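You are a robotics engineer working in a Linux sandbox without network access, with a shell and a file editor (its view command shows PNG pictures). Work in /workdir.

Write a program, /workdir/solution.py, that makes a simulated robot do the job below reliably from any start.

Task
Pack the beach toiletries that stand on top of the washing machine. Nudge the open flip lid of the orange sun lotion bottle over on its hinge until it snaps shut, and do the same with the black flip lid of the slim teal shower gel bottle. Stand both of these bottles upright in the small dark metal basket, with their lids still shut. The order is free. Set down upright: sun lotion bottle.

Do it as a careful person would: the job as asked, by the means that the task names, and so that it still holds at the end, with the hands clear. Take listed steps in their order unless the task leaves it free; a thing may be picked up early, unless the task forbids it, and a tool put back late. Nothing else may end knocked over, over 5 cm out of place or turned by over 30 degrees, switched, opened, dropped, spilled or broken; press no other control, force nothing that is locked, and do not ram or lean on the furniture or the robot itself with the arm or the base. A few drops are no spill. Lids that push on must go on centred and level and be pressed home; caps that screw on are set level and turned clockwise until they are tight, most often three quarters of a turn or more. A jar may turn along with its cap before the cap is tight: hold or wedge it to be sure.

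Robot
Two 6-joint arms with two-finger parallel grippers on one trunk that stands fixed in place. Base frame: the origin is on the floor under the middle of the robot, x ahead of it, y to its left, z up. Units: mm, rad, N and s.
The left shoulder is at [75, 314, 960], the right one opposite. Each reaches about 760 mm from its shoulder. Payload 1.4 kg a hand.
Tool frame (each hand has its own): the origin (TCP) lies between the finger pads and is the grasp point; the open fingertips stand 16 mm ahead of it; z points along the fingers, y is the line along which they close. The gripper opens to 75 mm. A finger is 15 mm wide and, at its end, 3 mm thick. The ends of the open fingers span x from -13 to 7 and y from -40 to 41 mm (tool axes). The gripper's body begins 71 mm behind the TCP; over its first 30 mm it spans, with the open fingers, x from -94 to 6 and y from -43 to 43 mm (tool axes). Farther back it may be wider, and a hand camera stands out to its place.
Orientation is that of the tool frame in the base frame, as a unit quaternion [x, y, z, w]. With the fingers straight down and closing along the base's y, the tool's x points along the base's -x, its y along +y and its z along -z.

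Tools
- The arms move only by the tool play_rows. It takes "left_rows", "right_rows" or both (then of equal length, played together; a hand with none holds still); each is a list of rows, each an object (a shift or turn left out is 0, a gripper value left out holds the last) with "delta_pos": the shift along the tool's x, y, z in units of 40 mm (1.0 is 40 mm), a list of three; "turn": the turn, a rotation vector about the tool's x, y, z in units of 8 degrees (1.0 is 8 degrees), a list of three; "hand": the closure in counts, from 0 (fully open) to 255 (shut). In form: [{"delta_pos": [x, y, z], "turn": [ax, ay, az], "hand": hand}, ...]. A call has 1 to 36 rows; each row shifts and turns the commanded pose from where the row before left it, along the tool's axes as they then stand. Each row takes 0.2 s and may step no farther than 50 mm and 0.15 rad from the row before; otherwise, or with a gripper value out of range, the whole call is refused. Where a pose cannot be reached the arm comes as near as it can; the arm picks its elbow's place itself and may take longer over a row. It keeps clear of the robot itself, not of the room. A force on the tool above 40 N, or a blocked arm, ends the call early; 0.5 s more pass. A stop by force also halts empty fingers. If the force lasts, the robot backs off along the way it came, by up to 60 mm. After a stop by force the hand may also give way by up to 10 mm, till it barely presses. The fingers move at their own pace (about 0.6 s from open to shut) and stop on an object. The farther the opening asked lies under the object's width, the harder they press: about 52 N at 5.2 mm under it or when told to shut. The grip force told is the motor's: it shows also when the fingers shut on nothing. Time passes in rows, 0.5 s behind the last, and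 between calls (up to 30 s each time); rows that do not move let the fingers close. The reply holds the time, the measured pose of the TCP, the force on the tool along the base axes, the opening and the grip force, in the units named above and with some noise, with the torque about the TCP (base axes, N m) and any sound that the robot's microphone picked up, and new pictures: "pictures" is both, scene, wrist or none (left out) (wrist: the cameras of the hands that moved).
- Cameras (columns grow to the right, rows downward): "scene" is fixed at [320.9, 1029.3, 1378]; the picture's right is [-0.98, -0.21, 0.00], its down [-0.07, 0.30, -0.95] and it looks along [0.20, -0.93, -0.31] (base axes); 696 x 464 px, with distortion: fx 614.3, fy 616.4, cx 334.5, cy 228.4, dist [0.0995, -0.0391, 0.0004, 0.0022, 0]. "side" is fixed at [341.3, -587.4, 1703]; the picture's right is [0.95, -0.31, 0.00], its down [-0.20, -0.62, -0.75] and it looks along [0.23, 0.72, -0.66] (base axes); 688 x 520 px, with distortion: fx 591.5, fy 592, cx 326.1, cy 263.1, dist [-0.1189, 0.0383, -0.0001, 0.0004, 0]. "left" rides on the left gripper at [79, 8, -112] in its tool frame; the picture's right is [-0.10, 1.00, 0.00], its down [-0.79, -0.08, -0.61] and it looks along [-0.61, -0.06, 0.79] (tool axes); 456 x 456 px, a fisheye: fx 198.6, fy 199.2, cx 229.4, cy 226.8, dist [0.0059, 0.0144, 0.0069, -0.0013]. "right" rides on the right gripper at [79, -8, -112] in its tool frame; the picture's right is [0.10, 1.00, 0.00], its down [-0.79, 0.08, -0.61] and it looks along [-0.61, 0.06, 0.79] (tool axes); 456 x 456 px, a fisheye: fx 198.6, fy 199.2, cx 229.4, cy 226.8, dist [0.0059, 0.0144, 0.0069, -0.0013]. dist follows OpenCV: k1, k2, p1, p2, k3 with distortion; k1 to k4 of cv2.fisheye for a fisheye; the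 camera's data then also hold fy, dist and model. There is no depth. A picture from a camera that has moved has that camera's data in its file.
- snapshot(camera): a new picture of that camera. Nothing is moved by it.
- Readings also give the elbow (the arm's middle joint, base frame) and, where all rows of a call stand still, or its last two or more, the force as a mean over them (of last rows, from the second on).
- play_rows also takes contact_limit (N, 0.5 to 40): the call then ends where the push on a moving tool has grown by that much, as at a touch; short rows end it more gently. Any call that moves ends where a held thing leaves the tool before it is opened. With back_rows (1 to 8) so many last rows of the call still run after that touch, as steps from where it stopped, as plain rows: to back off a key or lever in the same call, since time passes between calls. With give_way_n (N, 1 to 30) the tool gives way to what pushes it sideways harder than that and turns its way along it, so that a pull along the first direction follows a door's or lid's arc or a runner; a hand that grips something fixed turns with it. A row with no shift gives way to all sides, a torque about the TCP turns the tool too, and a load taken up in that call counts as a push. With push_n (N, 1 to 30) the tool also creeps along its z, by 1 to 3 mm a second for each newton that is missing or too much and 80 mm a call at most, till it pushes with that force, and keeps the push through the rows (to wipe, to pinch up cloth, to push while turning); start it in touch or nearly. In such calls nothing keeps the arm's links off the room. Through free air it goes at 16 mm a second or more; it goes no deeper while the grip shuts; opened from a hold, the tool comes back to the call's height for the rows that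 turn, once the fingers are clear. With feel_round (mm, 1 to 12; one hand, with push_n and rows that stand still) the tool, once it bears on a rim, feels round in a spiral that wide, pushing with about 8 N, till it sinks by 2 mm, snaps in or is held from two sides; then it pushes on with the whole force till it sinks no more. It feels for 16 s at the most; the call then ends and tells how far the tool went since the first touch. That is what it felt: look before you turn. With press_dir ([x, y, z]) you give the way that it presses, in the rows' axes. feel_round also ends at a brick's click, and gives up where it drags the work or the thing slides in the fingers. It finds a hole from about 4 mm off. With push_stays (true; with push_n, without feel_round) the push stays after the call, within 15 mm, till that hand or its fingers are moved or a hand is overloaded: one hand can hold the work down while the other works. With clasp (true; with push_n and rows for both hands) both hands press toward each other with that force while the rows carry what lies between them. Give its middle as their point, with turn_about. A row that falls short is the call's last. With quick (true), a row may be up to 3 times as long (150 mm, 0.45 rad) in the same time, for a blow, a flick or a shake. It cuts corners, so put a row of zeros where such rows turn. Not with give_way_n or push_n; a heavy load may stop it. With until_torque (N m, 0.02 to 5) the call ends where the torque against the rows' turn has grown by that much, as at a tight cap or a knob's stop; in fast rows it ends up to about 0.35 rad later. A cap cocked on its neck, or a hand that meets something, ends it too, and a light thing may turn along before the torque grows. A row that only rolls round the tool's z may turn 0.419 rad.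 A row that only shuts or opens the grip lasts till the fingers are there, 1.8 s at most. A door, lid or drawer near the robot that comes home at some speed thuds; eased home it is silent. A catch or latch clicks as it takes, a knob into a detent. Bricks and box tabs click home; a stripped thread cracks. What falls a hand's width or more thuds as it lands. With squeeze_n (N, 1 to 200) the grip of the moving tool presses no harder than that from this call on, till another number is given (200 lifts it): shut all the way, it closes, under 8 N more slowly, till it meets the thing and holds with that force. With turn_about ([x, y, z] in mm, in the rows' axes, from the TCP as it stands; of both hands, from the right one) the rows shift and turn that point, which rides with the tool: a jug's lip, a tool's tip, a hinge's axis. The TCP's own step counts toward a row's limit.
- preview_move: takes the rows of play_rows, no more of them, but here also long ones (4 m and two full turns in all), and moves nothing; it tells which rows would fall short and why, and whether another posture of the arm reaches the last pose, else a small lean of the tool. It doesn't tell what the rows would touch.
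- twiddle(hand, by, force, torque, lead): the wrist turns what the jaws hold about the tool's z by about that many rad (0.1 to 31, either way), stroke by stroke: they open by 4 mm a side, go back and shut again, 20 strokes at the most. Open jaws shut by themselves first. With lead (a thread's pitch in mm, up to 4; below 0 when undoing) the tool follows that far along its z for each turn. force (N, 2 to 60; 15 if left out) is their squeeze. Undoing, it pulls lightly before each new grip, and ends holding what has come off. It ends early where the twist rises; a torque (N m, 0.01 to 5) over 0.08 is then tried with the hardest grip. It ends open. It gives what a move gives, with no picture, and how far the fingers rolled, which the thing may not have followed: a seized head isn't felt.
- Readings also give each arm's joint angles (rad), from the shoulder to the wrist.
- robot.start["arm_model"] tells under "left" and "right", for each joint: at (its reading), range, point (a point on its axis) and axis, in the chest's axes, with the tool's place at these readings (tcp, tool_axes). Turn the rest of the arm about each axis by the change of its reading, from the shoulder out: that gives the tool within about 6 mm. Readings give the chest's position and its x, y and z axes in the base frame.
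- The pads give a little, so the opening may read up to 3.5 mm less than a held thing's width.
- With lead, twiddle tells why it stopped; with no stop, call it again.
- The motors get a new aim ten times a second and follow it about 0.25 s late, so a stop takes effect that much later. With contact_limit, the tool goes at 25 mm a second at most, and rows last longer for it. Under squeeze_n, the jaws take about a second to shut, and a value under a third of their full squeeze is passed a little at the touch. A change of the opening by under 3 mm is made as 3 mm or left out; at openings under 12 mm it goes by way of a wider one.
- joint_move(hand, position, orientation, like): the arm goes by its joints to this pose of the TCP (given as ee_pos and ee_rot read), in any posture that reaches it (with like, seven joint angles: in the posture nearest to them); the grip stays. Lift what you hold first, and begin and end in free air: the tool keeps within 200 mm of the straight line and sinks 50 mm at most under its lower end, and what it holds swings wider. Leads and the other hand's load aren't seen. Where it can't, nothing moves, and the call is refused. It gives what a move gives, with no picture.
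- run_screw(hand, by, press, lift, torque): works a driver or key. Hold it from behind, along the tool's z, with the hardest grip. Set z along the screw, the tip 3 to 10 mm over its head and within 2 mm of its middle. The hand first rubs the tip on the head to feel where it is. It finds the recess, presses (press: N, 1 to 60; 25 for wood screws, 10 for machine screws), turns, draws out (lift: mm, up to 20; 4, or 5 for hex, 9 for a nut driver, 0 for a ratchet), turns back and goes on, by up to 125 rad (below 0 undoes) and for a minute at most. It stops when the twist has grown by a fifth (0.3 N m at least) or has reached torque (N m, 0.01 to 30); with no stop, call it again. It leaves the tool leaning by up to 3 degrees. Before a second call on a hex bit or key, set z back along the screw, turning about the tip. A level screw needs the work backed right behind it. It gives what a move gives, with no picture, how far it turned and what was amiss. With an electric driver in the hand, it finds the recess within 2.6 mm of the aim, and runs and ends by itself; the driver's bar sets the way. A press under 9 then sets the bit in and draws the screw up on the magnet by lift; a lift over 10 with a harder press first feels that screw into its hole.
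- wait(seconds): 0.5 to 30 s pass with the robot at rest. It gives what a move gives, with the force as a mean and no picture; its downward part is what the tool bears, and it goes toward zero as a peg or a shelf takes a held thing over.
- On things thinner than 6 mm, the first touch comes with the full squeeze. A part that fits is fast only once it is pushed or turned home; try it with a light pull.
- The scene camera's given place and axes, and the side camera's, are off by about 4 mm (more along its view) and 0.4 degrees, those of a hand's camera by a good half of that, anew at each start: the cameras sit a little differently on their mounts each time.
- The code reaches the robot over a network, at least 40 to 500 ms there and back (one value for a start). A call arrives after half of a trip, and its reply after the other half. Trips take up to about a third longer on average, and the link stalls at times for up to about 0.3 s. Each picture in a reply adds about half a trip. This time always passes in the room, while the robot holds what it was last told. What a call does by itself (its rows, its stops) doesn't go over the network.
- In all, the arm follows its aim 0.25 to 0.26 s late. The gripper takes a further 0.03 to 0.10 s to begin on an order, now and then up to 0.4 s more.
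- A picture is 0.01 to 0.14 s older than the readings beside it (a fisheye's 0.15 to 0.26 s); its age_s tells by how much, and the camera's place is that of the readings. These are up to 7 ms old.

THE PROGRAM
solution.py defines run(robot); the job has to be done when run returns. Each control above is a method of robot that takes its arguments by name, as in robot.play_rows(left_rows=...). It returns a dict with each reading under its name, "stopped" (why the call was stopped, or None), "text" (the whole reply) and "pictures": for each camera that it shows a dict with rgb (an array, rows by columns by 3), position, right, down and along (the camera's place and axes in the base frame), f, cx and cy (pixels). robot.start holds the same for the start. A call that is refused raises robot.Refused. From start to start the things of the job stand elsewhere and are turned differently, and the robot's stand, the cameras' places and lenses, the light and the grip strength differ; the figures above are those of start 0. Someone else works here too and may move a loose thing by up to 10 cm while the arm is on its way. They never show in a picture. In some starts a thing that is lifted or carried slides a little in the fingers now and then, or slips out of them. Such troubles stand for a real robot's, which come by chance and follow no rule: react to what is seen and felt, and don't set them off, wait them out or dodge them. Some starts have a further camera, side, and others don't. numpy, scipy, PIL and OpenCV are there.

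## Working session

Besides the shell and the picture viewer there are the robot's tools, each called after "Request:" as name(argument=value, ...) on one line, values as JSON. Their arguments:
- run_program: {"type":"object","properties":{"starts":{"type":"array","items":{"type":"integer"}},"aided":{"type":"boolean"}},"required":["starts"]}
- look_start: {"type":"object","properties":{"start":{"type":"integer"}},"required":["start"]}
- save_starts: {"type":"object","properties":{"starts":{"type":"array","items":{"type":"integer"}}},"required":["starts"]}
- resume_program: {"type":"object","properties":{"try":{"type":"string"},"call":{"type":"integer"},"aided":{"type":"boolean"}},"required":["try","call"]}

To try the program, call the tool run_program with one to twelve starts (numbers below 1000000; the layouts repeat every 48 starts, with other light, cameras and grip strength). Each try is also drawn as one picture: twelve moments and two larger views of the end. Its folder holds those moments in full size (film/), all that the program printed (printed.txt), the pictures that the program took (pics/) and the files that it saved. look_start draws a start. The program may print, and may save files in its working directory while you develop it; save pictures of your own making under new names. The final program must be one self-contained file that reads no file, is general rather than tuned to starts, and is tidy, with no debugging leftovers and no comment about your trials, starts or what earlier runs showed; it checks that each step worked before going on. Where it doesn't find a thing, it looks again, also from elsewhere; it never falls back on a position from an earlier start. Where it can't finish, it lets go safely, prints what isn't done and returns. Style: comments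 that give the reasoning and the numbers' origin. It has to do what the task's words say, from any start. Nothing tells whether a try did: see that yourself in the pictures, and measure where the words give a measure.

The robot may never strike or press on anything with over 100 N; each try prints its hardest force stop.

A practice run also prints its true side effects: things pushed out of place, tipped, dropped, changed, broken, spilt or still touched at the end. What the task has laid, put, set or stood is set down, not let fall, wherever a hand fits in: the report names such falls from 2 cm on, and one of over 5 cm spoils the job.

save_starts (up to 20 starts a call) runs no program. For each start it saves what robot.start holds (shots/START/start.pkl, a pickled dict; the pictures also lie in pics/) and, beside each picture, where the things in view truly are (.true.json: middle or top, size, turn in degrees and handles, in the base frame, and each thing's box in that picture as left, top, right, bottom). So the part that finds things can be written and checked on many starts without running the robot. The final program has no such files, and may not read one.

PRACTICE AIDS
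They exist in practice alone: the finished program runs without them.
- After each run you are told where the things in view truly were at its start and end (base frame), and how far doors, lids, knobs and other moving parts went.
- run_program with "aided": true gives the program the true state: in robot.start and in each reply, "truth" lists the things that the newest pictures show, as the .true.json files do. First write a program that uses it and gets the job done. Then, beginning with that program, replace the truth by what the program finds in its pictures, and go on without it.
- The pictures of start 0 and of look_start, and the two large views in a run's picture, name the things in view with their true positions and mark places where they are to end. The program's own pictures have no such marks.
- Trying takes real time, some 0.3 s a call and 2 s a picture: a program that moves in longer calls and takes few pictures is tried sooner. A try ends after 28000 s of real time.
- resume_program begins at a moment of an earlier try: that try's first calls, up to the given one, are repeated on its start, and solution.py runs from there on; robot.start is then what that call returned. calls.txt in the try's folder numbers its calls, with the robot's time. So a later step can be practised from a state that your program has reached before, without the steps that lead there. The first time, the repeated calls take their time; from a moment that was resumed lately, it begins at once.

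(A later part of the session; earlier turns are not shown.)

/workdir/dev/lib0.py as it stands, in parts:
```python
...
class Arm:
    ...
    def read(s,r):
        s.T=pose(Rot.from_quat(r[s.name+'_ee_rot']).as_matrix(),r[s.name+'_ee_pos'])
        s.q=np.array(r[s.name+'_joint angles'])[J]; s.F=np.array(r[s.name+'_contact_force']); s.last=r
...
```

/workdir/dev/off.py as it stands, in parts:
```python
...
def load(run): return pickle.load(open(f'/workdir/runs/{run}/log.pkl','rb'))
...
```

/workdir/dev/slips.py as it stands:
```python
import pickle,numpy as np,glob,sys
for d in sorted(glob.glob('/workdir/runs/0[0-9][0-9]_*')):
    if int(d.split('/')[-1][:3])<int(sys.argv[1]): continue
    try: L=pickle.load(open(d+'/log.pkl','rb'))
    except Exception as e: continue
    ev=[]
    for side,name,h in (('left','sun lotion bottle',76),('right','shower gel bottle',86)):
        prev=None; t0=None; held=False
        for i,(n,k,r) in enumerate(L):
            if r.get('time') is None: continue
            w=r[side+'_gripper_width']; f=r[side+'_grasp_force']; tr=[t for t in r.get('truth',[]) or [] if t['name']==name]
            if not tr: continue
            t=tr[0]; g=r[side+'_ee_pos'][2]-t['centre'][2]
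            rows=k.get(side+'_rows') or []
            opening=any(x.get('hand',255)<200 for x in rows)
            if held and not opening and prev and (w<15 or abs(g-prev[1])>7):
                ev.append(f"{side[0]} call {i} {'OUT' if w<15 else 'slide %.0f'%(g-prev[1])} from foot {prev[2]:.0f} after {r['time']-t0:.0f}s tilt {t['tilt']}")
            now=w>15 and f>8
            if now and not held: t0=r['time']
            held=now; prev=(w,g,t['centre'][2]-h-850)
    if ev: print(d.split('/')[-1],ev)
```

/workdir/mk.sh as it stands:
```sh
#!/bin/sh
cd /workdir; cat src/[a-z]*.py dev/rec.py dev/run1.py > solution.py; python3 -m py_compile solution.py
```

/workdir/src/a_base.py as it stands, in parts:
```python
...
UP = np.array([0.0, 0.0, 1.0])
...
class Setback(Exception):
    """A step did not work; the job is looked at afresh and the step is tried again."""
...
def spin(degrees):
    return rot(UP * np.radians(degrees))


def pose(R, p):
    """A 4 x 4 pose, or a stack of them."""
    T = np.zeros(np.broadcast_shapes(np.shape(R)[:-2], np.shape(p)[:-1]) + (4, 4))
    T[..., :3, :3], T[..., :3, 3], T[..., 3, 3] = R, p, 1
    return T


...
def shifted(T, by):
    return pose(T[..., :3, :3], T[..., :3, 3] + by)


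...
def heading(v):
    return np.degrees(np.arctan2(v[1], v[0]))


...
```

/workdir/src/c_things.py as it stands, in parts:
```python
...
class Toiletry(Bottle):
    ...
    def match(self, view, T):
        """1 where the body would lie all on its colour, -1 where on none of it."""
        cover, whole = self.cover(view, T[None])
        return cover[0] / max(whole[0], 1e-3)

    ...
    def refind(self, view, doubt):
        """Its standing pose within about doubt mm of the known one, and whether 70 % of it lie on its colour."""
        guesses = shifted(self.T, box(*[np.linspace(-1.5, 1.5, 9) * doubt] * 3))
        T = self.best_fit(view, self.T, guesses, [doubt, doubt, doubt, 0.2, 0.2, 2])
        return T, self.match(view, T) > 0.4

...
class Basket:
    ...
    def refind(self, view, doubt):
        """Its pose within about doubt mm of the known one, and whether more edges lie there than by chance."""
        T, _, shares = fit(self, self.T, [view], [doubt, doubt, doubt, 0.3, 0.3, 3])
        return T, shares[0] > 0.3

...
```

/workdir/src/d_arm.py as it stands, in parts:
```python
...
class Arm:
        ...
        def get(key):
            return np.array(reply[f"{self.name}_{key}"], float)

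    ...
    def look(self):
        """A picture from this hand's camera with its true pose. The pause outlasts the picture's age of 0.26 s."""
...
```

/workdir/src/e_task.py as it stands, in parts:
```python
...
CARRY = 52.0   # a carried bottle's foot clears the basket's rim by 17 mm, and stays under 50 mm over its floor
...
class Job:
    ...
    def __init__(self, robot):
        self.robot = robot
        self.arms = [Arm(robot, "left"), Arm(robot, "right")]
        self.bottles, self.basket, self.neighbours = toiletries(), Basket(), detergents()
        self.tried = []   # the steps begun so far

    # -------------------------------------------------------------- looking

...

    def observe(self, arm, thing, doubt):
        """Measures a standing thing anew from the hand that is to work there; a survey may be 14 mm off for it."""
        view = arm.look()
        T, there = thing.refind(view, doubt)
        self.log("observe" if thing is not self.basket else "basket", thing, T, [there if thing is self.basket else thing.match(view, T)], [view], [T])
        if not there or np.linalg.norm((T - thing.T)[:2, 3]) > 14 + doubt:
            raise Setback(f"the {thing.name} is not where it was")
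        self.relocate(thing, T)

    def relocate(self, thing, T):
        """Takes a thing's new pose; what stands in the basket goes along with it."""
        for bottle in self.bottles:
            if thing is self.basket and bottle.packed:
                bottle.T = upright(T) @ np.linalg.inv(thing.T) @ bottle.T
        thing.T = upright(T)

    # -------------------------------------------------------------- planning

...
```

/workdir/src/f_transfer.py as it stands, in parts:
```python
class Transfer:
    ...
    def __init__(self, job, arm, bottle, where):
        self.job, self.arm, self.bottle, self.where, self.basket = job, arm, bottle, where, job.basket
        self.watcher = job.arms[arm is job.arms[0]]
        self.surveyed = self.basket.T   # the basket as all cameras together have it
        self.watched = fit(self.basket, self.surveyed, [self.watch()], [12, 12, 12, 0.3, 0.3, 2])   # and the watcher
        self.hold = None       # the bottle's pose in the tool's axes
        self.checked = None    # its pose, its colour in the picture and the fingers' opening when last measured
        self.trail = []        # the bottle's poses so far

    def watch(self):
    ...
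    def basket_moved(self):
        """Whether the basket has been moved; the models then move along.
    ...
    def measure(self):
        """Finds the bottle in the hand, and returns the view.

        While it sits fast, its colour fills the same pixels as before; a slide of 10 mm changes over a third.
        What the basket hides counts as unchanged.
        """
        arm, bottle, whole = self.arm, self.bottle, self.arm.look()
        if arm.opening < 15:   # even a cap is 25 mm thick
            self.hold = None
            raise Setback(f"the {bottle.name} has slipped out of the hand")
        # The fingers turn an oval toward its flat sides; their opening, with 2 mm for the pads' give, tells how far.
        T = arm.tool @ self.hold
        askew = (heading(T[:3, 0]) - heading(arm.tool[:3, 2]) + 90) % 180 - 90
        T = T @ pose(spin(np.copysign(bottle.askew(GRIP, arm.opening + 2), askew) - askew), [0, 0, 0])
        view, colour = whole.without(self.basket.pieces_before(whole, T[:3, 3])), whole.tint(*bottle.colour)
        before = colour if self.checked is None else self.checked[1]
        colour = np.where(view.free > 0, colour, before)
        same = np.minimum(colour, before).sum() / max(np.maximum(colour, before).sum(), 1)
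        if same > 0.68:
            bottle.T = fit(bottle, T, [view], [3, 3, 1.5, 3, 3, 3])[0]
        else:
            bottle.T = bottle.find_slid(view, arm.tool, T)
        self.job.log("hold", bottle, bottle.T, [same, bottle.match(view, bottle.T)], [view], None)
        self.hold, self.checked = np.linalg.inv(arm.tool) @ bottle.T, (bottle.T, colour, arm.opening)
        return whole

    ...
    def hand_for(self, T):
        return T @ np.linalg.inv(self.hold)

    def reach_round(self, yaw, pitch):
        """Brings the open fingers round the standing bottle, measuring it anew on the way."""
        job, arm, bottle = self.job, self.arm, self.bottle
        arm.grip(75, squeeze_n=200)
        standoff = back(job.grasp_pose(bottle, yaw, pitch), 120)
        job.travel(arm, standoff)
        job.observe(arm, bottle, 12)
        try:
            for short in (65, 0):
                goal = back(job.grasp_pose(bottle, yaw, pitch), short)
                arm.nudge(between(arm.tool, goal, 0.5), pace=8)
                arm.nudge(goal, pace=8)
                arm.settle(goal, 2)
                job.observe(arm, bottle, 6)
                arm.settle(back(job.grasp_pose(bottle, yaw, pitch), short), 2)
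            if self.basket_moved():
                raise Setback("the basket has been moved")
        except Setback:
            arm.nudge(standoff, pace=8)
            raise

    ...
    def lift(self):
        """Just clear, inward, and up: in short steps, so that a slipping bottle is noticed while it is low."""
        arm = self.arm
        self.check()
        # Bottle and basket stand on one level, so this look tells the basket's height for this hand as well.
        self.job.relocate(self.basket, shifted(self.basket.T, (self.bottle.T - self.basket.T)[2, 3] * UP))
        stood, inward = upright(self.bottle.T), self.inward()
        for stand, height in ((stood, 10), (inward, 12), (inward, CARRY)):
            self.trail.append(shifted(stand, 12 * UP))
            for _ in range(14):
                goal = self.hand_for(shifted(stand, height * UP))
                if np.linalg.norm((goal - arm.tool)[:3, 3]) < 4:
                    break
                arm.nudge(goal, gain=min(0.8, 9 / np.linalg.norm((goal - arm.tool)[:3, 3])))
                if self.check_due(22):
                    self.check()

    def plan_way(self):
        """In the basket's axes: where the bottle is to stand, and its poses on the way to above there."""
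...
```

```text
truly, at the start (base frame, mm): orange sun lotion bottle flip lid middle [716.0, 217.0, 1016.0], turned to 80.0 degrees (shut 0.0, open 150.0); teal shower gel bottle flip lid middle [716.0, -181.0, 1036.0], turned to 80.0 degrees (shut 0.0, open 150.0); sun lotion bottle middle [730.0, 220.0, 926.0], turned 102.0 degrees; top basket top [645.0, 45.0, 854.0], turned -160.0 degrees; shower gel bottle middle [704.0, -173.0, 936.0], turned -124.0 degrees; washing machine start button middle [544.0, -225.0, 760.0], slid to -0.0 (shut 0.0, open 2.0); tumble dryer water tank middle [598.0, -412.0, 768.0], slid to 0.0 (shut 0.0, open 200.0); washing machine power button middle [544.0, -120.0, 760.0], slid to -0.0 (shut 0.0, open 2.0); washing machine soap drawer middle [627.0, 216.0, 770.0], slid to 0.0 (shut 0.0, open 200.0); washing machine program dial middle [536.0, 35.0, 776.0], turned to 0.0 degrees (shut 0.0, open 315.0); tumble dryer program dial middle [516.0, -595.0, 776.0], turned to 0.0 degrees (shut 0.0, open 315.0); wire basket middle [645.0, 45.0, 902.0], turned -160.0 degrees; laundry liquid bottle middle [830.0, 200.0, 950.0], turned -90.0 degrees
truly, at the end (base frame, mm): orange sun lotion bottle flip lid middle [618.0, 94.0, 1010.0], turned to -0.0 degrees (shut 0.0, open 150.0); teal shower gel bottle flip lid middle [654.0, 6.0, 1030.0], turned to -0.0 degrees (shut 0.0, open 150.0); sun lotion bottle middle [618.0, 94.0, 930.0], turned -173.0 degrees; top basket top [645.0, 45.0, 854.0], turned -159.0 degrees; shower gel bottle middle [655.0, 6.0, 940.0], turned -121.0 degrees; washing machine start button middle [544.0, -225.0, 760.0], slid to -0.0 (shut 0.0, open 2.0); washing machine power button middle [544.0, -120.0, 760.0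], slid to -0.0 (shut 0.0, open 2.0); wire basket middle [645.0, 45.0, 902.0], turned -159.0 degrees; tumble dryer water tank middle [598.0, -412.0, 768.0], slid to 0.0 (shut 0.0, open 200.0); washing machine soap drawer middle [627.0, 216.0, 770.0], slid to 0.0 (shut 0.0, open 200.0)
truly, parts that move: orange sun lotion bottle flip lid turns from 0 (shut) to 150 (open) degrees: 80 at the start, -0 to 80 on the way, -0 at the end; teal shower gel bottle flip lid turns from 0 (shut) to 150 (open) degrees: 80 at the start, -0 to 80 on the way, -0 at the end; washing machine start button slides from 0 (shut) to 2 (open) mm: -0 at the start, -0 to -0 on the way, -0 at the end; tumble dryer water tank slides from 0 (shut) to 200 (open) mm: 0 at the start, 0 to 0 on the way, 0 at the end; washing machine power button slides from 0 (shut) to 2 (open) mm: -0 at the start, -0 to -0 on the way, -0 at the end; washing machine soap drawer slides from 0 (shut) to 200 (open) mm: 0 at the start, 0 to 0 on the way, 0 at the end; washing machine program dial turns from 0 (shut) to 315 (open) degrees: 0 at the start, 0 to 0 on the way, 0 at the end; tumble dryer program dial turns from 0 (shut) to 315 (open) degrees: 0 at the start, 0 to 0 on the way, 0 at the end
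Done: both bottles stand shut in the basket.

start 136: the program ran to its end; ended at 344 s after 308 calls; force stops 0; side effects: none; picture: runs/032_start136/film.png
truly, at the start (base frame, mm): orange sun lotion bottle flip lid middle [701.0, 78.0, 1016.0], turned to 80.0 degrees (shut 0.0, open 150.0); teal shower gel bottle flip lid middle [560.0, -255.0, 1036.0], turned to 80.0 degrees (shut 0.0, open 150.0); sun lotion bottle middle [686.0, 79.0, 926.0], turned -93.0 degrees; top basket top [592.0, -93.0, 854.0], turned 75.0 degrees; shower gel bottle middle [574.0, -260.0, 936.0], turned 69.0 degrees; washing machine start button middle [494.0, -275.0, 760.0], slid to -0.0 (shut 0.0, open 2.0); washing machine power button middle [494.0, -170.0, 760.0], slid to -0.0 (shut 0.0, open 2.0); tumble dryer water tank middle [548.0, -462.0, 768.0], slid to 0.0 (shut 0.0, open 200.0); washing machine soap drawer middle [577.0, 166.0, 770.0], slid to 0.0 (shut 0.0, open 200.0); wire basket middle [592.0, -93.0, 902.0], turned 75.0 degrees; washing machine program dial middle [486.0, -15.0, 776.0], turned to 0.0 degrees (shut 0.0, open 315.0); tumble dryer program dial middle [466.0, -645.0, 776.0], turned to 0.0 degrees (shut 0.0, open 315.0); laundry liquid bottle middle [780.0, 150.0, 950.0], turned -90.0 degrees; laundry liquid bottle cap middle [780.0, 150.0, 1043.0], turned -90.0 degrees
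truly, at the end (base frame, mm): orange sun lotion bottle flip lid middle [570.0, -80.0, 1010.0], turned to -0.0 degrees (shut 0.0, open 150.0); teal shower gel bottle flip lid middle [647.0, -134.0, 1030.0], turned to -0.0 degrees (shut 0.0, open 150.0); sun lotion bottle middle [570.0, -80.0, 930.0], turned -55.0 degrees; top basket top [592.0, -93.0, 854.0], turned 75.0 degrees; shower gel bottle middle [647.0, -134.0, 940.0], turned 75.0 degrees; wire basket middle [592.0, -93.0, 902.0], turned 75.0 degrees; washing machine start button middle [494.0, -275.0, 760.0], slid to -0.0 (shut 0.0, open 2.0); washing machine power button middle [494.0, -170.0, 760.0], slid to -0.0 (shut 0.0, open 2.0); laundry liquid bottle cap middle [780.0, 150.0, 1043.0], turned -90.0 degrees; washing machine soap drawer middle [577.0, 166.0, 770.0], slid to 0.0 (shut 0.0, open 200.0); washing machine program dial middle [486.0, -15.0, 776.0], turned to 0.0 degrees (shut 0.0, open 315.0); tumble dryer water tank middle [548.0, -462.0, 768.0], slid to 0.0 (shut 0.0, open 200.0); laundry liquid bottle middle [780.0, 150.0, 950.0], turned -90.0 degrees
truly, parts that move: orange sun lotion bottle flip lid turns from 0 (shut) to 150 (open) degrees: 80 at the start, -0 to 80 on the way, -0 at the end; teal shower gel bottle flip lid turns from 0 (shut) to 150 (open) degrees: 80 at the start, -0 to 80 on the way, -0 at the end; washing machine start button slides from 0 (shut) to 2 (open) mm: -0 at the start, -0 to -0 on the way, -0 at the end; washing machine power button slides from 0 (shut) to 2 (open) mm: -0 at the start, -0 to -0 on the way, -0 at the end; tumble dryer water tank slides from 0 (shut) to 200 (open) mm: 0 at the start, 0 to 0 on the way, 0 at the end; washing machine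 soap drawer slides from 0 (shut) to 200 (open) mm: 0 at the start, 0 to 0 on the way, 0 at the end; washing machine program dial turns from 0 (shut) to 315 (open) degrees: 0 at the start, 0 to 0 on the way, 0 at the end; tumble dryer program dial turns from 0 (shut) to 315 (open) degrees: 0 at the start, 0 to 0 on the way, 0 at the end
Done: both bottles stand shut in the basket.

start 137: the program ran to its end; ended at 325 s after 297 calls; force stops 0; side effects: none; picture: runs/032_start137/film.png
truly, at the start (base frame, mm): orange sun lotion bottle flip lid middle [576.0, 269.0, 1016.0], turned to 80.0 degrees (shut 0.0, open 150.0); teal shower gel bottle flip lid middle [625.0, -133.0, 1036.0], turned to 80.0 degrees (shut 0.0, open 150.0); sun lotion bottle middle [590.0, 265.0, 926.0], turned 72.0 degrees; top basket top [662.0, 54.0, 854.0], turned -169.0 degrees; shower gel bottle middle [618.0, -121.0, 936.0], turned -149.0 degrees; washing machine start button middle [544.0, -225.0, 760.0], slid to -0.0 (shut 0.0, open 2.0); tumble dryer water tank middle [598.0, -412.0, 768.0], slid to 0.0 (shut 0.0, open 200.0); washing machine power button middle [544.0, -120.0, 760.0], slid to -0.0 (shut 0.0, open 2.0); washing machine soap drawer middle [627.0, 216.0, 770.0], slid to 0.0 (shut 0.0, open 200.0); washing machine program dial middle [536.0, 35.0, 776.0], turned to 0.0 degrees (shut 0.0, open 315.0); tumble dryer program dial middle [516.0, -595.0, 776.0], turned to 0.0 degrees (shut 0.0, open 315.0); wire basket middle [662.0, 54.0, 902.0], turned -169.0 degrees; laundry liquid bottle middle [830.0, 200.0, 950.0], turned -90.0 degrees
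truly, at the end (base frame, mm): orange sun lotion bottle flip lid middle [685.0, 116.0, 1010.0], turned to -0.0 degrees (shut 0.0, open 150.0); teal shower gel bottle flip lid middle [656.0, 18.0, 1030.0], turned to -0.0 degrees (shut 0.0, open 150.0); sun lotion bottle middle [685.0, 117.0, 930.0], turned -1.0 degrees; top basket top [662.0, 54.0, 854.0], turned -169.0 degrees; shower gel bottle middle [657.0, 18.0, 940.0], turned -148.0 degrees; washing machine start button middle [544.0, -225.0, 760.0], slid to -0.0 (shut 0.0, open 2.0); washing machine power button middle [544.0, -120.0, 760.0], slid to -0.0 (shut 0.0, open 2.0); wire basket middle [662.0, 54.0, 902.0], turned -169.0 degrees; washing machine soap drawer middle [627.0, 216.0, 770.0], slid to 0.0 (shut 0.0, open 200.0); tumble dryer water tank middle [598.0, -412.0, 768.0], slid to 0.0 (shut 0.0, open 200.0); laundry liquid bottle cap middle [830.0, 200.0, 1043.0], turned -90.0 degrees; washing machine program dial middle [536.0, 35.0, 776.0], turned to 0.0 degrees (shut 0.0, open 315.0)
truly, parts that move: orange sun lotion bottle flip lid turns from 0 (shut) to 150 (open) degrees: 80 at the start, -0 to 80 on the way, -0 at the end; teal shower gel bottle flip lid turns from 0 (shut) to 150 (open) degrees: 80 at the start, -0 to 80.2 on the way, -0 at the end; washing machine start button slides from 0 (shut) to 2 (open) mm: -0 at the start, -0 to -0 on the way, -0 at the end; tumble dryer water tank slides from 0 (shut) to 200 (open) mm: 0 at the start, 0 to 0 on the way, 0 at the end; washing machine power button slides from 0 (shut) to 2 (open) mm: -0 at the start, -0 to -0 on the way, -0 at the end; washing machine soap drawer slides from 0 (shut) to 200 (open) mm: 0 at the start, 0 to 0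 on the way, 0 at the end; washing machine program dial turns from 0 (shut) to 315 (open) degrees: 0 at the start, 0 to 0 on the way, 0 at the end; tumble dryer program dial turns from 0 (shut) to 315 (open) degrees: 0 at the start, 0 to 0 on the way, 0 at the end
Done: both bottles stand shut in the basket.
```

```bash
cd /workdir; cp solution.py final_031.py; cp -r src src_031; ./mk.sh; sed -n 40,75p runs/032_start118/calls.txt | cut -c1-110
```

```text
40 62.8 s wait
41 63.1 s snapshot
42 64.7 s wait
43 65.0 s snapshot
44 65.6 s snapshot
45 66.0 s snapshot
46 69.8 s play_rows
47 72.6 s play_rows
48 73.9 s wait
49 74.2 s snapshot
50 78.0 s play_rows
51 79.1 s play_rows
52 80.4 s wait
53 80.7 s snapshot
54 82.5 s play_rows
55 83.5 s play_rows
56 84.5 s play_rows
57 85.5 s play_rows
58 86.5 s play_rows
59 87.5 s play_rows
60 88.7 s play_rows
61 89.9 s play_rows
62 91.1 s play_rows
63 92.3 s play_rows
64 93.5 s play_rows
65 94.7 s play_rows
66 95.9 s play_rows
67 97.2 s play_rows
68 98.5 s play_rows
69 99.6 s play_rows
70 100.7 s play_rows
71 101.7 s play_rows
72 104.1 s play_rows
73 105.1 s play_rows
74 107.5 s play_rows
75 109.5 s play_rows
```

Request:
run_program(starts=[118,119], aided=true)

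```text
start 118: the program ran to its end; ended at 539 s after 409 calls; force stops 0; side effects: none; picture: runs/033_start118/film.png
truly, at the start (base frame, mm): orange sun lotion bottle flip lid middle [671.0, 240.0, 1016.0], turned to 80.0 degrees (shut 0.0, open 150.0); teal shower gel bottle flip lid middle [678.0, -194.0, 1036.0], turned to 80.0 degrees (shut 0.0, open 150.0); sun lotion bottle middle [680.0, 251.0, 926.0], turned 139.0 degrees; top basket top [604.0, 94.0, 854.0], turned 88.0 degrees; shower gel bottle middle [682.0, -208.0, 936.0], turned 15.0 degrees; washing machine start button middle [494.0, -225.0, 760.0], slid to -0.0 (shut 0.0, open 2.0); tumble dryer water tank middle [548.0, -412.0, 768.0], slid to 0.0 (shut 0.0, open 200.0); washing machine soap drawer middle [577.0, 216.0, 770.0], slid to 0.0 (shut 0.0, open 200.0); washing machine power button middle [494.0, -120.0, 760.0], slid to -0.0 (shut 0.0, open 2.0); wire basket middle [604.0, 94.0, 902.0], turned 88.0 degrees; washing machine program dial middle [486.0, 35.0, 776.0], turned to 0.0 degrees (shut 0.0, open 315.0); tumble dryer program dial middle [466.0, -595.0, 776.0], turned to 0.0 degrees (shut 0.0, open 315.0); laundry liquid bottle middle [780.0, 200.0, 950.0], turned -90.0 degrees; laundry liquid bottle cap middle [780.0, 200.0, 1043.0], turned -90.0 degrees; t-shirt middle [767.0, -554.0, 880.0], its own corners [[713.0, -399.0, 858.0], [829.0, -392.0, 855.0], [685.0, -499.0, 856.0], [851.0, -496.0, 861.0]], 26% lying open
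truly, at the end (base frame, mm): orange sun lotion bottle flip lid middle [568.0, 130.0, 1010.0], turned to -0.0 degrees (shut 0.0, open 150.0); teal shower gel bottle flip lid middle [552.0, 69.0, 1030.0], turned to -0.0 degrees (shut 0.0, open 150.0); sun lotion bottle middle [568.0, 130.0, 930.0], turned 159.0 degrees; top basket top [604.0, 94.0, 854.0], turned 88.0 degrees; shower gel bottle middle [552.0, 69.0, 940.0], turned 57.0 degrees; wire basket middle [604.0, 94.0, 902.0], turned 88.0 degrees; washing machine start button middle [494.0, -225.0, 760.0], slid to -0.0 (shut 0.0, open 2.0); laundry liquid bottle cap middle [780.0, 200.0, 1043.0], turned -90.0 degrees; washing machine soap drawer middle [577.0, 216.0, 770.0], slid to 0.0 (shut 0.0, open 200.0); washing machine power button middle [494.0, -120.0, 760.0], slid to -0.0 (shut 0.0, open 2.0); washing machine program dial middle [486.0, 35.0, 776.0], turned to 0.0 degrees (shut 0.0, open 315.0); tumble dryer water tank middle [548.0, -412.0, 768.0], slid to 0.0 (shut 0.0, open 200.0); laundry liquid bottle middle [780.0, 200.0, 950.0], turned -90.0 degrees; fabric conditioner bottle cap middle [780.0, 60.0, 1043.0], turned -90.0 degrees
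truly, parts that move: orange sun lotion bottle flip lid turns from 0 (shut) to 150 (open) degrees: 80 at the start, -0 to 80 on the way, -0 at the end; teal shower gel bottle flip lid turns from 0 (shut) to 150 (open) degrees: 80 at the start, -0 to 80 on the way, -0 at the end; washing machine start button slides from 0 (shut) to 2 (open) mm: -0 at the start, -0 to -0 on the way, -0 at the end; tumble dryer water tank slides from 0 (shut) to 200 (open) mm: 0 at the start, 0 to 0 on the way, 0 at the end; washing machine soap drawer slides from 0 (shut) to 200 (open) mm: 0 at the start, 0 to 0 on the way, 0 at the end; washing machine power button slides from 0 (shut) to 2 (open) mm: -0 at the start, -0 to -0 on the way, -0 at the end; washing machine program dial turns from 0 (shut) to 315 (open) degrees: 0 at the start, 0 to 0 on the way, 0 at the end; tumble dryer program dial turns from 0 (shut) to 315 (open) degrees: 0 at the start, 0 to 0 on the way, 0 at the end
Setback: the shower gel bottle is not where it was.
Setback: the shower gel bottle is not where it was.
Setback: the shower gel bottle is not where it was.
Setback: the shower gel bottle is not where it was.
Setback: the shower gel bottle is not where it was.
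Done: both bottles stand shut in the basket.

start 119: the program ran to its end; ended at 450 s after 397 calls; force stops 0; side effects: none; picture: runs/033_start119/film.png
truly, at the start (base frame, mm): orange sun lotion bottle flip lid middle [709.0, 217.0, 1016.0], turned to 80.0 degrees (shut 0.0, open 150.0); teal shower gel bottle flip lid middle [654.0, -222.0, 1036.0], turned to 80.0 degrees (shut 0.0, open 150.0); sun lotion bottle middle [695.0, 214.0, 926.0], turned -79.0 degrees; top basket top [593.0, 11.0, 854.0], turned 151.0 degrees; shower gel bottle middle [640.0, -221.0, 936.0], turned -96.0 degrees; washing machine start button middle [494.0, -225.0, 760.0], slid to -0.0 (shut 0.0, open 2.0); tumble dryer water tank middle [548.0, -412.0, 768.0], slid to 0.0 (shut 0.0, open 200.0); washing machine soap drawer middle [577.0, 216.0, 770.0], slid to 0.0 (shut 0.0, open 200.0); washing machine power button middle [494.0, -120.0, 760.0], slid to -0.0 (shut 0.0, open 2.0); washing machine program dial middle [486.0, 35.0, 776.0], turned to 0.0 degrees (shut 0.0, open 315.0); tumble dryer program dial middle [466.0, -595.0, 776.0], turned to 0.0 degrees (shut 0.0, open 315.0); wire basket middle [593.0, 11.0, 902.0], turned 151.0 degrees; laundry liquid bottle middle [780.0, 200.0, 950.0], turned -90.0 degrees; laundry liquid bottle cap middle [780.0, 200.0, 1043.0], turned -90.0 degrees; t-shirt middle [767.0, -554.0, 880.0], its own corners [[713.0, -399.0, 858.0], [829.0, -392.0, 855.0], [685.0, -499.0, 856.0], [851.0, -496.0, 861.0]], 26% lying open
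truly, at the end (base frame, mm): orange sun lotion bottle flip lid middle [604.0, 73.0, 1010.0], turned to -0.0 degrees (shut 0.0, open 150.0); teal shower gel bottle flip lid middle [569.0, -17.0, 1030.0], turned to -0.0 degrees (shut 0.0, open 150.0); sun lotion bottle middle [604.0, 73.0, 930.0], turned -37.0 degrees; top basket top [593.0, 11.0, 854.0], turned 151.0 degrees; shower gel bottle middle [569.0, -17.0, 940.0], turned 18.0 degrees; laundry liquid bottle cap middle [780.0, 200.0, 1043.0], turned -90.0 degrees; washing machine start button middle [494.0, -225.0, 760.0], slid to -0.0 (shut 0.0, open 2.0); washing machine soap drawer middle [577.0, 216.0, 770.0], slid to 0.0 (shut 0.0, open 200.0); washing machine power button middle [494.0, -120.0, 760.0], slid to -0.0 (shut 0.0, open 2.0); wire basket middle [593.0, 11.0, 902.0], turned 151.0 degrees; tumble dryer water tank middle [548.0, -412.0, 768.0], slid to 0.0 (shut 0.0, open 200.0); washing machine program dial middle [486.0, 35.0, 776.0], turned to 0.0 degrees (shut 0.0, open 315.0); laundry liquid bottle middle [780.0, 200.0, 950.0], turned -90.0 degrees; fabric conditioner bottle cap middle [780.0, 60.0, 1043.0], turned -90.0 degrees
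truly, parts that move: orange sun lotion bottle flip lid turns from 0 (shut) to 150 (open) degrees: 80 at the start, -0 to 80 on the way, -0 at the end; teal shower gel bottle flip lid turns from 0 (shut) to 150 (open) degrees: 80 at the start, -0 to 80 on the way, -0 at the end; washing machine start button slides from 0 (shut) to 2 (open) mm: -0 at the start, -0 to -0 on the way, -0 at the end; tumble dryer water tank slides from 0 (shut) to 200 (open) mm: 0 at the start, 0 to 0 on the way, 0 at the end; washing machine soap drawer slides from 0 (shut) to 200 (open) mm: 0 at the start, 0 to 0 on the way, 0 at the end; washing machine power button slides from 0 (shut) to 2 (open) mm: -0 at the start, -0 to -0 on the way, -0 at the end; washing machine program dial turns from 0 (shut) to 315 (open) degrees: 0 at the start, 0 to 0 on the way, 0 at the end; tumble dryer program dial turns from 0 (shut) to 315 (open) degrees: 0 at the start, 0 to 0 on the way, 0 at the end
Setback: the right arm was stopped in row 2 (right hand): the held thing left the tool.
Done: both bottles stand shut in the basket.
```

```bash
cd /workdir/dev; grep -v "press \|lower\|erect\|travel" ../runs/033_start118/detail.txt | awk '$1>85' | cut -c1-175 | head -48
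```

```text
88 basket bas [603.0, 89.0, 850.0] sh [0.72, 0.8, 0.52, 0.48] err [-1.0, -5.0] yaw -0
88 survey sun [675.0, 245.0, 850.0] sh [0.67, 0.32, 0.64, 0.75] err [-1.0, -5.0, -1.0] yaw 0 lean 0.2 true tilt 0 foot 850.0 lid -0.0 lidm [[0.11, 0.36, 0.23, 0.12], [0.23, 0.
88 survey sho [680.0, -220.0, 849.0] sh [0.7, 0.42, 0.67, 0.68] err [-3.0, -11.0, -1.0] yaw -4 lean 0.2 true tilt 0 foot 850.0 lid -0.0 lidm [[0.28, 0.4, 0.35, 0.27], [0.15, 0
93 basket bas [615.0, 94.0, 846.0] sh [1.0] err [11.0, -0.0] yaw 0
93 grasp plan 1.0 5.0 20
97 observe sho [702.0, -206.0, 837.0] sh [0.72] err [19.0, 3.0, -13.0] yaw -2 lean 0.1 true tilt 0 foot 850.0 lid -0.0 dbg4
97 setback plan the shower gel bottle is not where it was
104 basket bas [598.0, 90.0, 851.0] sh [0.67, 0.76, 0.51, 0.54] err [-6.0, -4.0] yaw -0
104 survey sun [675.0, 245.0, 849.0] sh [0.72, 0.48, 0.62, 0.78] err [-1.0, -5.0, -1.0] yaw -0 lean 0.2 true tilt 0 foot 850.0 lid -0.0 lidm [[0.1, 0.3, 0.22, 0.1], [0.22, 0.1
104 survey sho [681.0, -221.0, 849.0] sh [0.69, 0.4, 0.66, 0.65] err [-3.0, -12.0, -1.0] yaw -5 lean 0.1 true tilt 0 foot 850.0 lid -0.0 lidm [[0.34, 0.41, 0.4, 0.29], [0.1, 0
109 basket bas [615.0, 93.0, 845.0] sh [1.0] err [11.0, -1.0] yaw 0
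109 grasp plan 0.98 0.0 20
113 observe sho [703.0, -207.0, 839.0] sh [0.71] err [20.0, 2.0, -11.0] yaw -4 lean 0.1 true tilt 0 foot 850.0 lid -0.0 dbg5
113 setback plan the shower gel bottle is not where it was
120 basket bas [598.0, 90.0, 851.0] sh [0.68, 0.76, 0.5, 0.52] err [-6.0, -4.0] yaw -0
120 survey sun [675.0, 245.0, 850.0] sh [0.79, 0.43, 0.66, 0.77] err [-2.0, -5.0, -0.0] yaw -0 lean 0.2 true tilt 0 foot 850.0 lid -0.0 lidm [[0.13, 0.28, 0.22, 0.13], [0.18, 
120 survey sho [680.0, -221.0, 849.0] sh [0.73, 0.39, 0.6, 0.67] err [-3.0, -12.0, -1.0] yaw -2 lean 0.1 true tilt 0 foot 850.0 lid -0.0 lidm [[0.31, 0.31, 0.18, 0.23], [0.21,
125 basket bas [615.0, 92.0, 845.0] sh [1.0] err [11.0, -2.0] yaw -0
125 grasp plan 1.0 5.0 20
129 observe sho [704.0, -206.0, 839.0] sh [0.72] err [21.0, 3.0, -11.0] yaw -1 lean 0.0 true tilt 0 foot 850.0 lid -0.0 dbg6
129 setback plan the shower gel bottle is not where it was
136 basket bas [598.0, 90.0, 851.0] sh [0.69, 0.74, 0.48, 0.52] err [-6.0, -4.0] yaw -0
136 survey sun [675.0, 244.0, 850.0] sh [0.82, 0.41, 0.64, 0.77] err [-2.0, -6.0, -1.0] yaw -0 lean 0.2 true tilt 0 foot 850.0 lid -0.0 lidm [[0.06, 0.31, 0.26, 0.08], [0.29, 
136 survey sho [680.0, -221.0, 849.0] sh [0.66, 0.36, 0.65, 0.71] err [-3.0, -11.0, -1.0] yaw -2 lean 0.2 true tilt 0 foot 850.0 lid -0.0 lidm [[0.25, 0.34, 0.22, 0.12], [0.17
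141 basket bas [614.0, 94.0, 845.0] sh [1.0] err [10.0, -0.0] yaw 1
141 grasp plan 1.0 5.0 20
145 observe sho [704.0, -206.0, 839.0] sh [0.72] err [21.0, 3.0, -11.0] yaw -1 lean 0.1 true tilt 0 foot 850.0 lid -0.0 dbg7
145 setback plan the shower gel bottle is not where it was
152 basket bas [598.0, 90.0, 851.0] sh [0.68, 0.79, 0.52, 0.54] err [-6.0, -4.0] yaw -0
152 survey sun [675.0, 245.0, 850.0] sh [0.77, 0.48, 0.65, 0.83] err [-1.0, -5.0, -1.0] yaw -0 lean 0.2 true tilt 0 foot 850.0 lid -0.0 lidm [[0.08, 0.22, 0.2, 0.14], [0.22, 0
152 survey sho [680.0, -220.0, 849.0] sh [0.64, 0.37, 0.63, 0.62] err [-3.0, -11.0, -1.0] yaw -3 lean 0.1 true tilt 0 foot 850.0 lid -0.0 lidm [[0.26, 0.41, 0.12, 0.19], [0.22
157 basket bas [615.0, 93.0, 846.0] sh [1.0] err [11.0, -1.0] yaw 0
157 grasp plan 1.0 5.0 20
161 observe sho [703.0, -205.0, 838.0] sh [0.73] err [21.0, 4.0, -12.0] yaw -0 lean 0.1 true tilt 0 foot 850.0 lid -0.0 dbg8
161 setback plan the shower gel bottle is not where it was
168 basket bas [598.0, 90.0, 851.0] sh [0.67, 0.74, 0.5, 0.53] err [-6.0, -4.0] yaw -0
168 survey sun [675.0, 245.0, 850.0] sh [0.79, 0.45, 0.64, 0.82] err [-2.0, -5.0, -0.0] yaw -0 lean 0.2 true tilt 0 foot 850.0 lid -0.0 lidm [[0.15, 0.19, 0.22, 0.11], [0.28, 
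168 survey sho [681.0, -221.0, 849.0] sh [0.64, 0.38, 0.69, 0.65] err [-2.0, -12.0, -1.0] yaw -5 lean 0.2 true tilt 0 foot 850.0 lid -0.0 lidm [[0.25, 0.48, 0.36, 0.27], [0.23
173 basket bas [605.0, 90.0, 858.0] sh [1.0] err [1.0, -4.0] yaw 0
173 grasp plan 0.98 -35.0 20
177 observe sun [677.0, 249.0, 857.0] sh [0.7] err [-0.0, -1.0, 7.0] yaw 0 lean 0.0 true tilt 0 foot 850.0 lid -0.0 dbg9
184 observe sun [676.0, 248.0, 855.0] sh [0.77] err [-1.0, -2.0, 5.0] yaw 1 lean 0.1 true tilt 0 foot 850.0 lid -0.0 dbg10
191 observe sun [675.0, 247.0, 856.0] sh [0.78] err [-1.0, -3.0, 6.0] yaw 0 lean 0.1 true tilt 0 foot 850.0 lid -0.0 dbg11
199 watch [0.87] [0.82] 1.65
200 gripped 26.9
202 hold sun [679.0, 252.0, 857.0] sh [1.0, 0.89] err [-0.0, -3.0, 7.0] yaw 4 lean 2.9 true tilt 3 foot 850.0 lid 0.1 w26.9 g123 dbg12
210 hold sun [659.0, 238.0, 864.0] sh [0.89, 0.81] err [-1.0, -3.0, 8.0] yaw 1 lean 0.7 true tilt 1 foot 856.0 lid 0.0 w26.6 g122 dbg13
216 hold sun [655.0, 232.0, 889.0] sh [0.93, 0.8] err [-1.0, -3.0, 8.0] yaw 0 lean 0.4 true tilt 0 foot 881.0 lid 0.0 w26.6 g122 dbg14
```

```bash
cd /workdir/dev; grep -B14 -A10 "held thing left" ../runs/033_start119/detail.txt | cut -c1-190 | head -36; python3 slips.py 33
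```

```text
202 survey sun [607.0, 73.0, 850.0] sh [0.59, 0.56, 0.59, 0.11] err [3.0, 0.0, -4.0] yaw 0 lean 0.1 true tilt 0 foot 854.0 lid -0.0 lidm [[0.17, 0.0, 0.35, 0.08], [0.11, 0.31, 0.19, 0.17]]
202 erect 0.63 0.15
202 survey sho [642.0, -223.0, 847.0] sh [0.69, 0.46, 0.7, 0.48] err [1.0, -2.0, -3.0] yaw 1 lean 0.1 true tilt 0 foot 850.0 lid -0.0 lidm [[0.05, 0.06, 0.15, 0.31], [0.18, 0.0, 0.08, 0.13]]
202 erect 0.59 0.14
204 travel 118.93 1
207 basket bas [597.0, 10.0, 843.0] sh [1.0] err [4.0, -1.0] yaw -0
207 grasp plan 0.91 -55.0 20
208 travel 62.75 1
211 observe sho [648.0, -228.0, 843.0] sh [0.79] err [8.0, -7.0, -7.0] yaw -0 lean 0.2 true tilt 0 foot 850.0 lid -0.0 dbg16
215 observe sho [647.0, -224.0, 844.0] sh [0.75] err [7.0, -3.0, -6.0] yaw -1 lean 0.2 true tilt 0 foot 850.0 lid -0.0 dbg17
228 observe sho [645.0, -222.0, 844.0] sh [0.66] err [5.0, -0.0, -6.0] yaw -0 lean 0.2 true tilt 0 foot 850.0 lid -0.0 dbg18
232 watch [0.83] [0.78] 1.97
233 gripped 51.2
235 hold sho [646.0, -219.0, 845.0] sh [1.0, 0.66] err [3.0, 1.0, -5.0] yaw 0 lean 1.0 true tilt 0 foot 850.0 lid -0.0 w51.2 g125 dbg19
237 **  {'stopped in row 2 (right hand)': 'the held thing left the tool; the commanded pose is now the measured one'} stopped in row 2 (right hand): the held thing left the tool; the command
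237 trouble plan the right arm was stopped in row 2 (right hand): the held thing left the tool
239 hold sho [645.0, -212.0, 848.0] sh [0.39, 0.86] err [1.0, 2.0, -2.0] yaw 4 lean 3.3 true tilt 1 foot 850.0 lid -0.0 w30.2 g134 dbg20
247 hold sho [646.0, -211.0, 861.0] sh [0.69, 0.72] err [4.0, 3.0, 10.0] yaw 6 lean 2.3 true tilt 0 foot 850.0 lid -0.0 w29.6 g134 dbg21
251 hold sho [644.0, -211.0, 863.0] sh [0.98, 0.72] err [4.0, 2.0, 11.0] yaw 6 lean 0.9 true tilt 2 foot 851.0 lid -0.0 w29.6 g135 dbg22
252 lower 14.97
253 lower 15.07
254 lower 14.57
255 lower 14.77
256 lower 14.07
257 lower 14.17
258 lower 13.67
261 hold sho [648.0, -211.0, 860.0] sh [0.97, 0.74] err [3.0, 3.0, 10.0] yaw 5 lean 0.7 true tilt 0 foot 850.0 lid -0.0 w29.4 g135 dbg23
266 setback plan the right arm was stopped in row 2 (right hand): the held thing left the tool
266 travel 26.02 2
273 basket bas [596.0, 11.0, 846.0] sh [0.78, 0.72, 0.4, 0.34] err [3.0, -0.0] yaw -0
273 survey sun [606.0, 74.0, 850.0] sh [0.52, 0.62, 0.54, 0.12] err [2.0, 1.0, -4.0] yaw 0 lean 0.1 true tilt 0 foot 854.0 lid -0.0 lidm [[0.23, 0.06, 0.33, 0.11], [0.13, 0.22, 0.09, 0.22]]
273 erect 0.59 0.18
273 survey sho [647.0, -219.0, 846.0] sh [0.62, 0.4, 0.75, 0.35] err [3.0, -4.0, -4.0] yaw 0 lean 0.2 true tilt 0 foot 850.0 lid -0.0 lidm [[0.41, 0.11, 0.14, 0.16], [0.32, 0.05, 0.09, 0.21]
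273 erect 0.83 0.21
275 travel 118.91 1
278 basket bas [597.0, 10.0, 843.0] sh [1.0] err [4.0, -1.0] yaw -0
033_start119 ['r call 237 slide 12 from foot 0 after 4s tilt 1', 'r call 245 slide 11 from foot 0 after 12s tilt 1', 'r call 249 slide 7 from foot 15 after 16s tilt 2']
```

```bash
cd /workdir/dev; python3 - <<'E'
import pickle,numpy as np,json,glob
from scipy.spatial.transform import Rotation as R
L=pickle.load(open('../runs/033_start119/log.pkl','rb'))
for i in list(range(233,252,2))+[260]:
    n,k,r=L[i]
    if r.get('time') is None: n,k,r=L[i-1]
    z=R.from_quat(r['right_ee_rot']).as_matrix()[:,2]
    tr=[t for t in r.get('truth',[]) or [] if t['name']=='shower gel bottle']
    print(i,'hand heading %.0f'%np.degrees(np.arctan2(z[1],z[0])),'w',r['right_gripper_width'],'bottle yaw',[t['yaw'] for t in tr])
print('unaided try, right camera heading by picture')
out=[]
for f in sorted(glob.glob('../runs/032_start119/pics/*right.json')):
    j=json.load(open(f)); a=j['right']; out.append('%s:%.0f/z%.0f'%(f.split('/')[-1][:3],np.degrees(np.arctan2(a[1],a[0]))-90,j['position'][2]))
print(' '.join(out))
E
```

```text
233 hand heading -49 w 51.2 bottle yaw [-94.0]
235 hand heading -49 w 51.2 bottle yaw [-94.0]
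237 hand heading -49 w 30.4 bottle yaw [-56.0]
239 hand heading -49 w 30.2 bottle yaw [-56.0]
241 hand heading -49 w 30.2 bottle yaw [-56.0]
243 hand heading -49 w 30.2 bottle yaw [-56.0]
245 hand heading -48 w 29.4 bottle yaw [-54.0]
247 hand heading -49 w 29.6 bottle yaw [-54.0]
249 hand heading -49 w 29.6 bottle yaw [-54.0]
251 hand heading -49 w 29.6 bottle yaw [-54.0]
260 hand heading -49 w 29.4 bottle yaw [-54.0]
unaided try, right camera heading by picture
000:6/z995 010:23/z1135 057:23/z1135 064:-20/z1035 069:-42/z1009 108:23/z1132 112:23/z1132 143:23/z1134 177:23/z1134 186:23/z1134 195:23/z1135 203:23/z1135 228:23/z1135 235:34/z1063 240:-45/z980 249:-46/z955 265:-46/z934 272:-47/z938 275:-46/z956 281:-46/z969 291:-46/z961 297:-48/z958 306:23/z1138 313:34/z1063 317:-45/z981 326:-47/z952 335:-46/z933 343:-46/z932 353:-46/z944 360:-46/z972 370:-32/z985 380:-18/z989 388:-4/z991 397:12/z989 407:29/z993 413:30/z996 437:33/z942 448:22/z1134
```

```bash
cd /workdir; python3 - <<'E'
def sub(f,a,b):
    s=open(f).read(); assert s.count(a)==1,(f,a,s.count(a)); open(f,'w').write(s.replace(a,b))
f='src/e_task.py'
s=open(f).read()
a=s.index('    def observe('); b=s.index('    def relocate(')
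s=s[:a]+'''    def observe(self, arm, thing, doubt):
        """Measures a standing thing anew from the hand that is to work there; a survey may be 14 mm off for it.

        A larger miss voids the plan, as the thing may have been moved. One that comes again after a
        new survey may be this arm's own error, so the thing is then also sought twice as widely.
        """
        view = arm.look()
        for reach in (doubt, 2 * doubt) if (arm, thing) in self.missed else (doubt,):
            T, there = thing.refind(view, reach)
            self.log("observe" if thing is not self.basket else "basket", thing, T, [there if thing is self.basket else thing.match(view, T)], [view], [T])
            if there and np.linalg.norm((T - thing.T)[:2, 3]) < 14 + reach:
                self.relocate(thing, T)
                return
        self.missed.add((arm, thing))
        raise Setback(f"the {thing.name} is not where it was")

'''+s[b:]
open(f,'w').write(s)
sub(f,'''        self.tried = []   # the steps begun so far
''','''        self.tried = []       # the steps begun so far
        self.missed = set()   # which arm has not found which thing where a survey had it
''')
f='src/f_transfer.py'
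sub(f,'''        self.trail = []        # the bottle's poses so far
''','''        self.turned = 0.0      # degrees that it had then turned between the fingers since the look before
        self.trail = []        # the bottle's poses so far
''')
sub(f,'''        self.hold, self.checked = np.linalg.inv(arm.tool) @ bottle.T, (bottle.T, colour, arm.opening)
''','''        # There may be no room for the hand to undo a turn, so the way back turns along with the bottle.
        self.turned = heading((np.linalg.inv(arm.tool @ self.hold) @ bottle.T)[:3, 0])
        self.trail = [step @ pose(spin(self.turned), [0, 0, 0]) for step in self.trail]
        self.hold, self.checked = np.linalg.inv(arm.tool) @ bottle.T, (bottle.T, colour, arm.opening)
''')
sub(f,'''        for stand, height in ((stood, 10), (inward, 12), (inward, CARRY)):
            self.trail.append(shifted(stand, 12 * UP))
            for _ in range(14):
                goal = self.hand_for(shifted(stand, height * UP))
''','''        self.trail = [shifted(stood, 12 * UP)]
        for stand, height in ((stood, 10), (inward, 12), (inward, CARRY)):
            self.trail.append(pose(self.trail[-1][:3, :3], stand[:3, 3] + 12 * UP))
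            for _ in range(14):
                goal = self.hand_for(shifted(self.trail[-1], (height - 12) * UP))
''')
sub(f,'''                if self.basket_moved():
                    stand, way = self.plan_way()
''','''                if self.basket_moved() or abs(self.turned) > 10:   # more than two looks differ by
                    stand, way = self.plan_way()
''')
sub(f,'''        self.job.log("hold", bottle,''','''        self.job.log("turned", heading((np.linalg.inv(arm.tool @ self.hold) @ bottle.T)[:3, 0]))
        self.job.log("hold", bottle,''')
E
./mk.sh; sed -n '/def measure/,/def fingers_shifted/p' src/f_transfer.py | tail -16
```

```text
        before = colour if self.checked is None else self.checked[1]
        colour = np.where(view.free > 0, colour, before)
        same = np.minimum(colour, before).sum() / max(np.maximum(colour, before).sum(), 1)
        if same > 0.68:
            bottle.T = fit(bottle, T, [view], [3, 3, 1.5, 3, 3, 3])[0]
        else:
            bottle.T = bottle.find_slid(view, arm.tool, T)
        self.job.log("turned", heading((np.linalg.inv(arm.tool @ self.hold) @ bottle.T)[:3, 0]))
        self.job.log("hold", bottle, bottle.T, [same, bottle.match(view, bottle.T)], [view], None)
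        # There may be no room for the hand to undo a turn, so the way back turns along with the bottle.
        self.turned = heading((np.linalg.inv(arm.tool @ self.hold) @ bottle.T)[:3, 0])
        self.trail = [step @ pose(spin(self.turned), [0, 0, 0]) for step in self.trail]
        self.hold, self.checked = np.linalg.inv(arm.tool) @ bottle.T, (bottle.T, colour, arm.opening)
        return whole

    def fingers_shifted(self):
```

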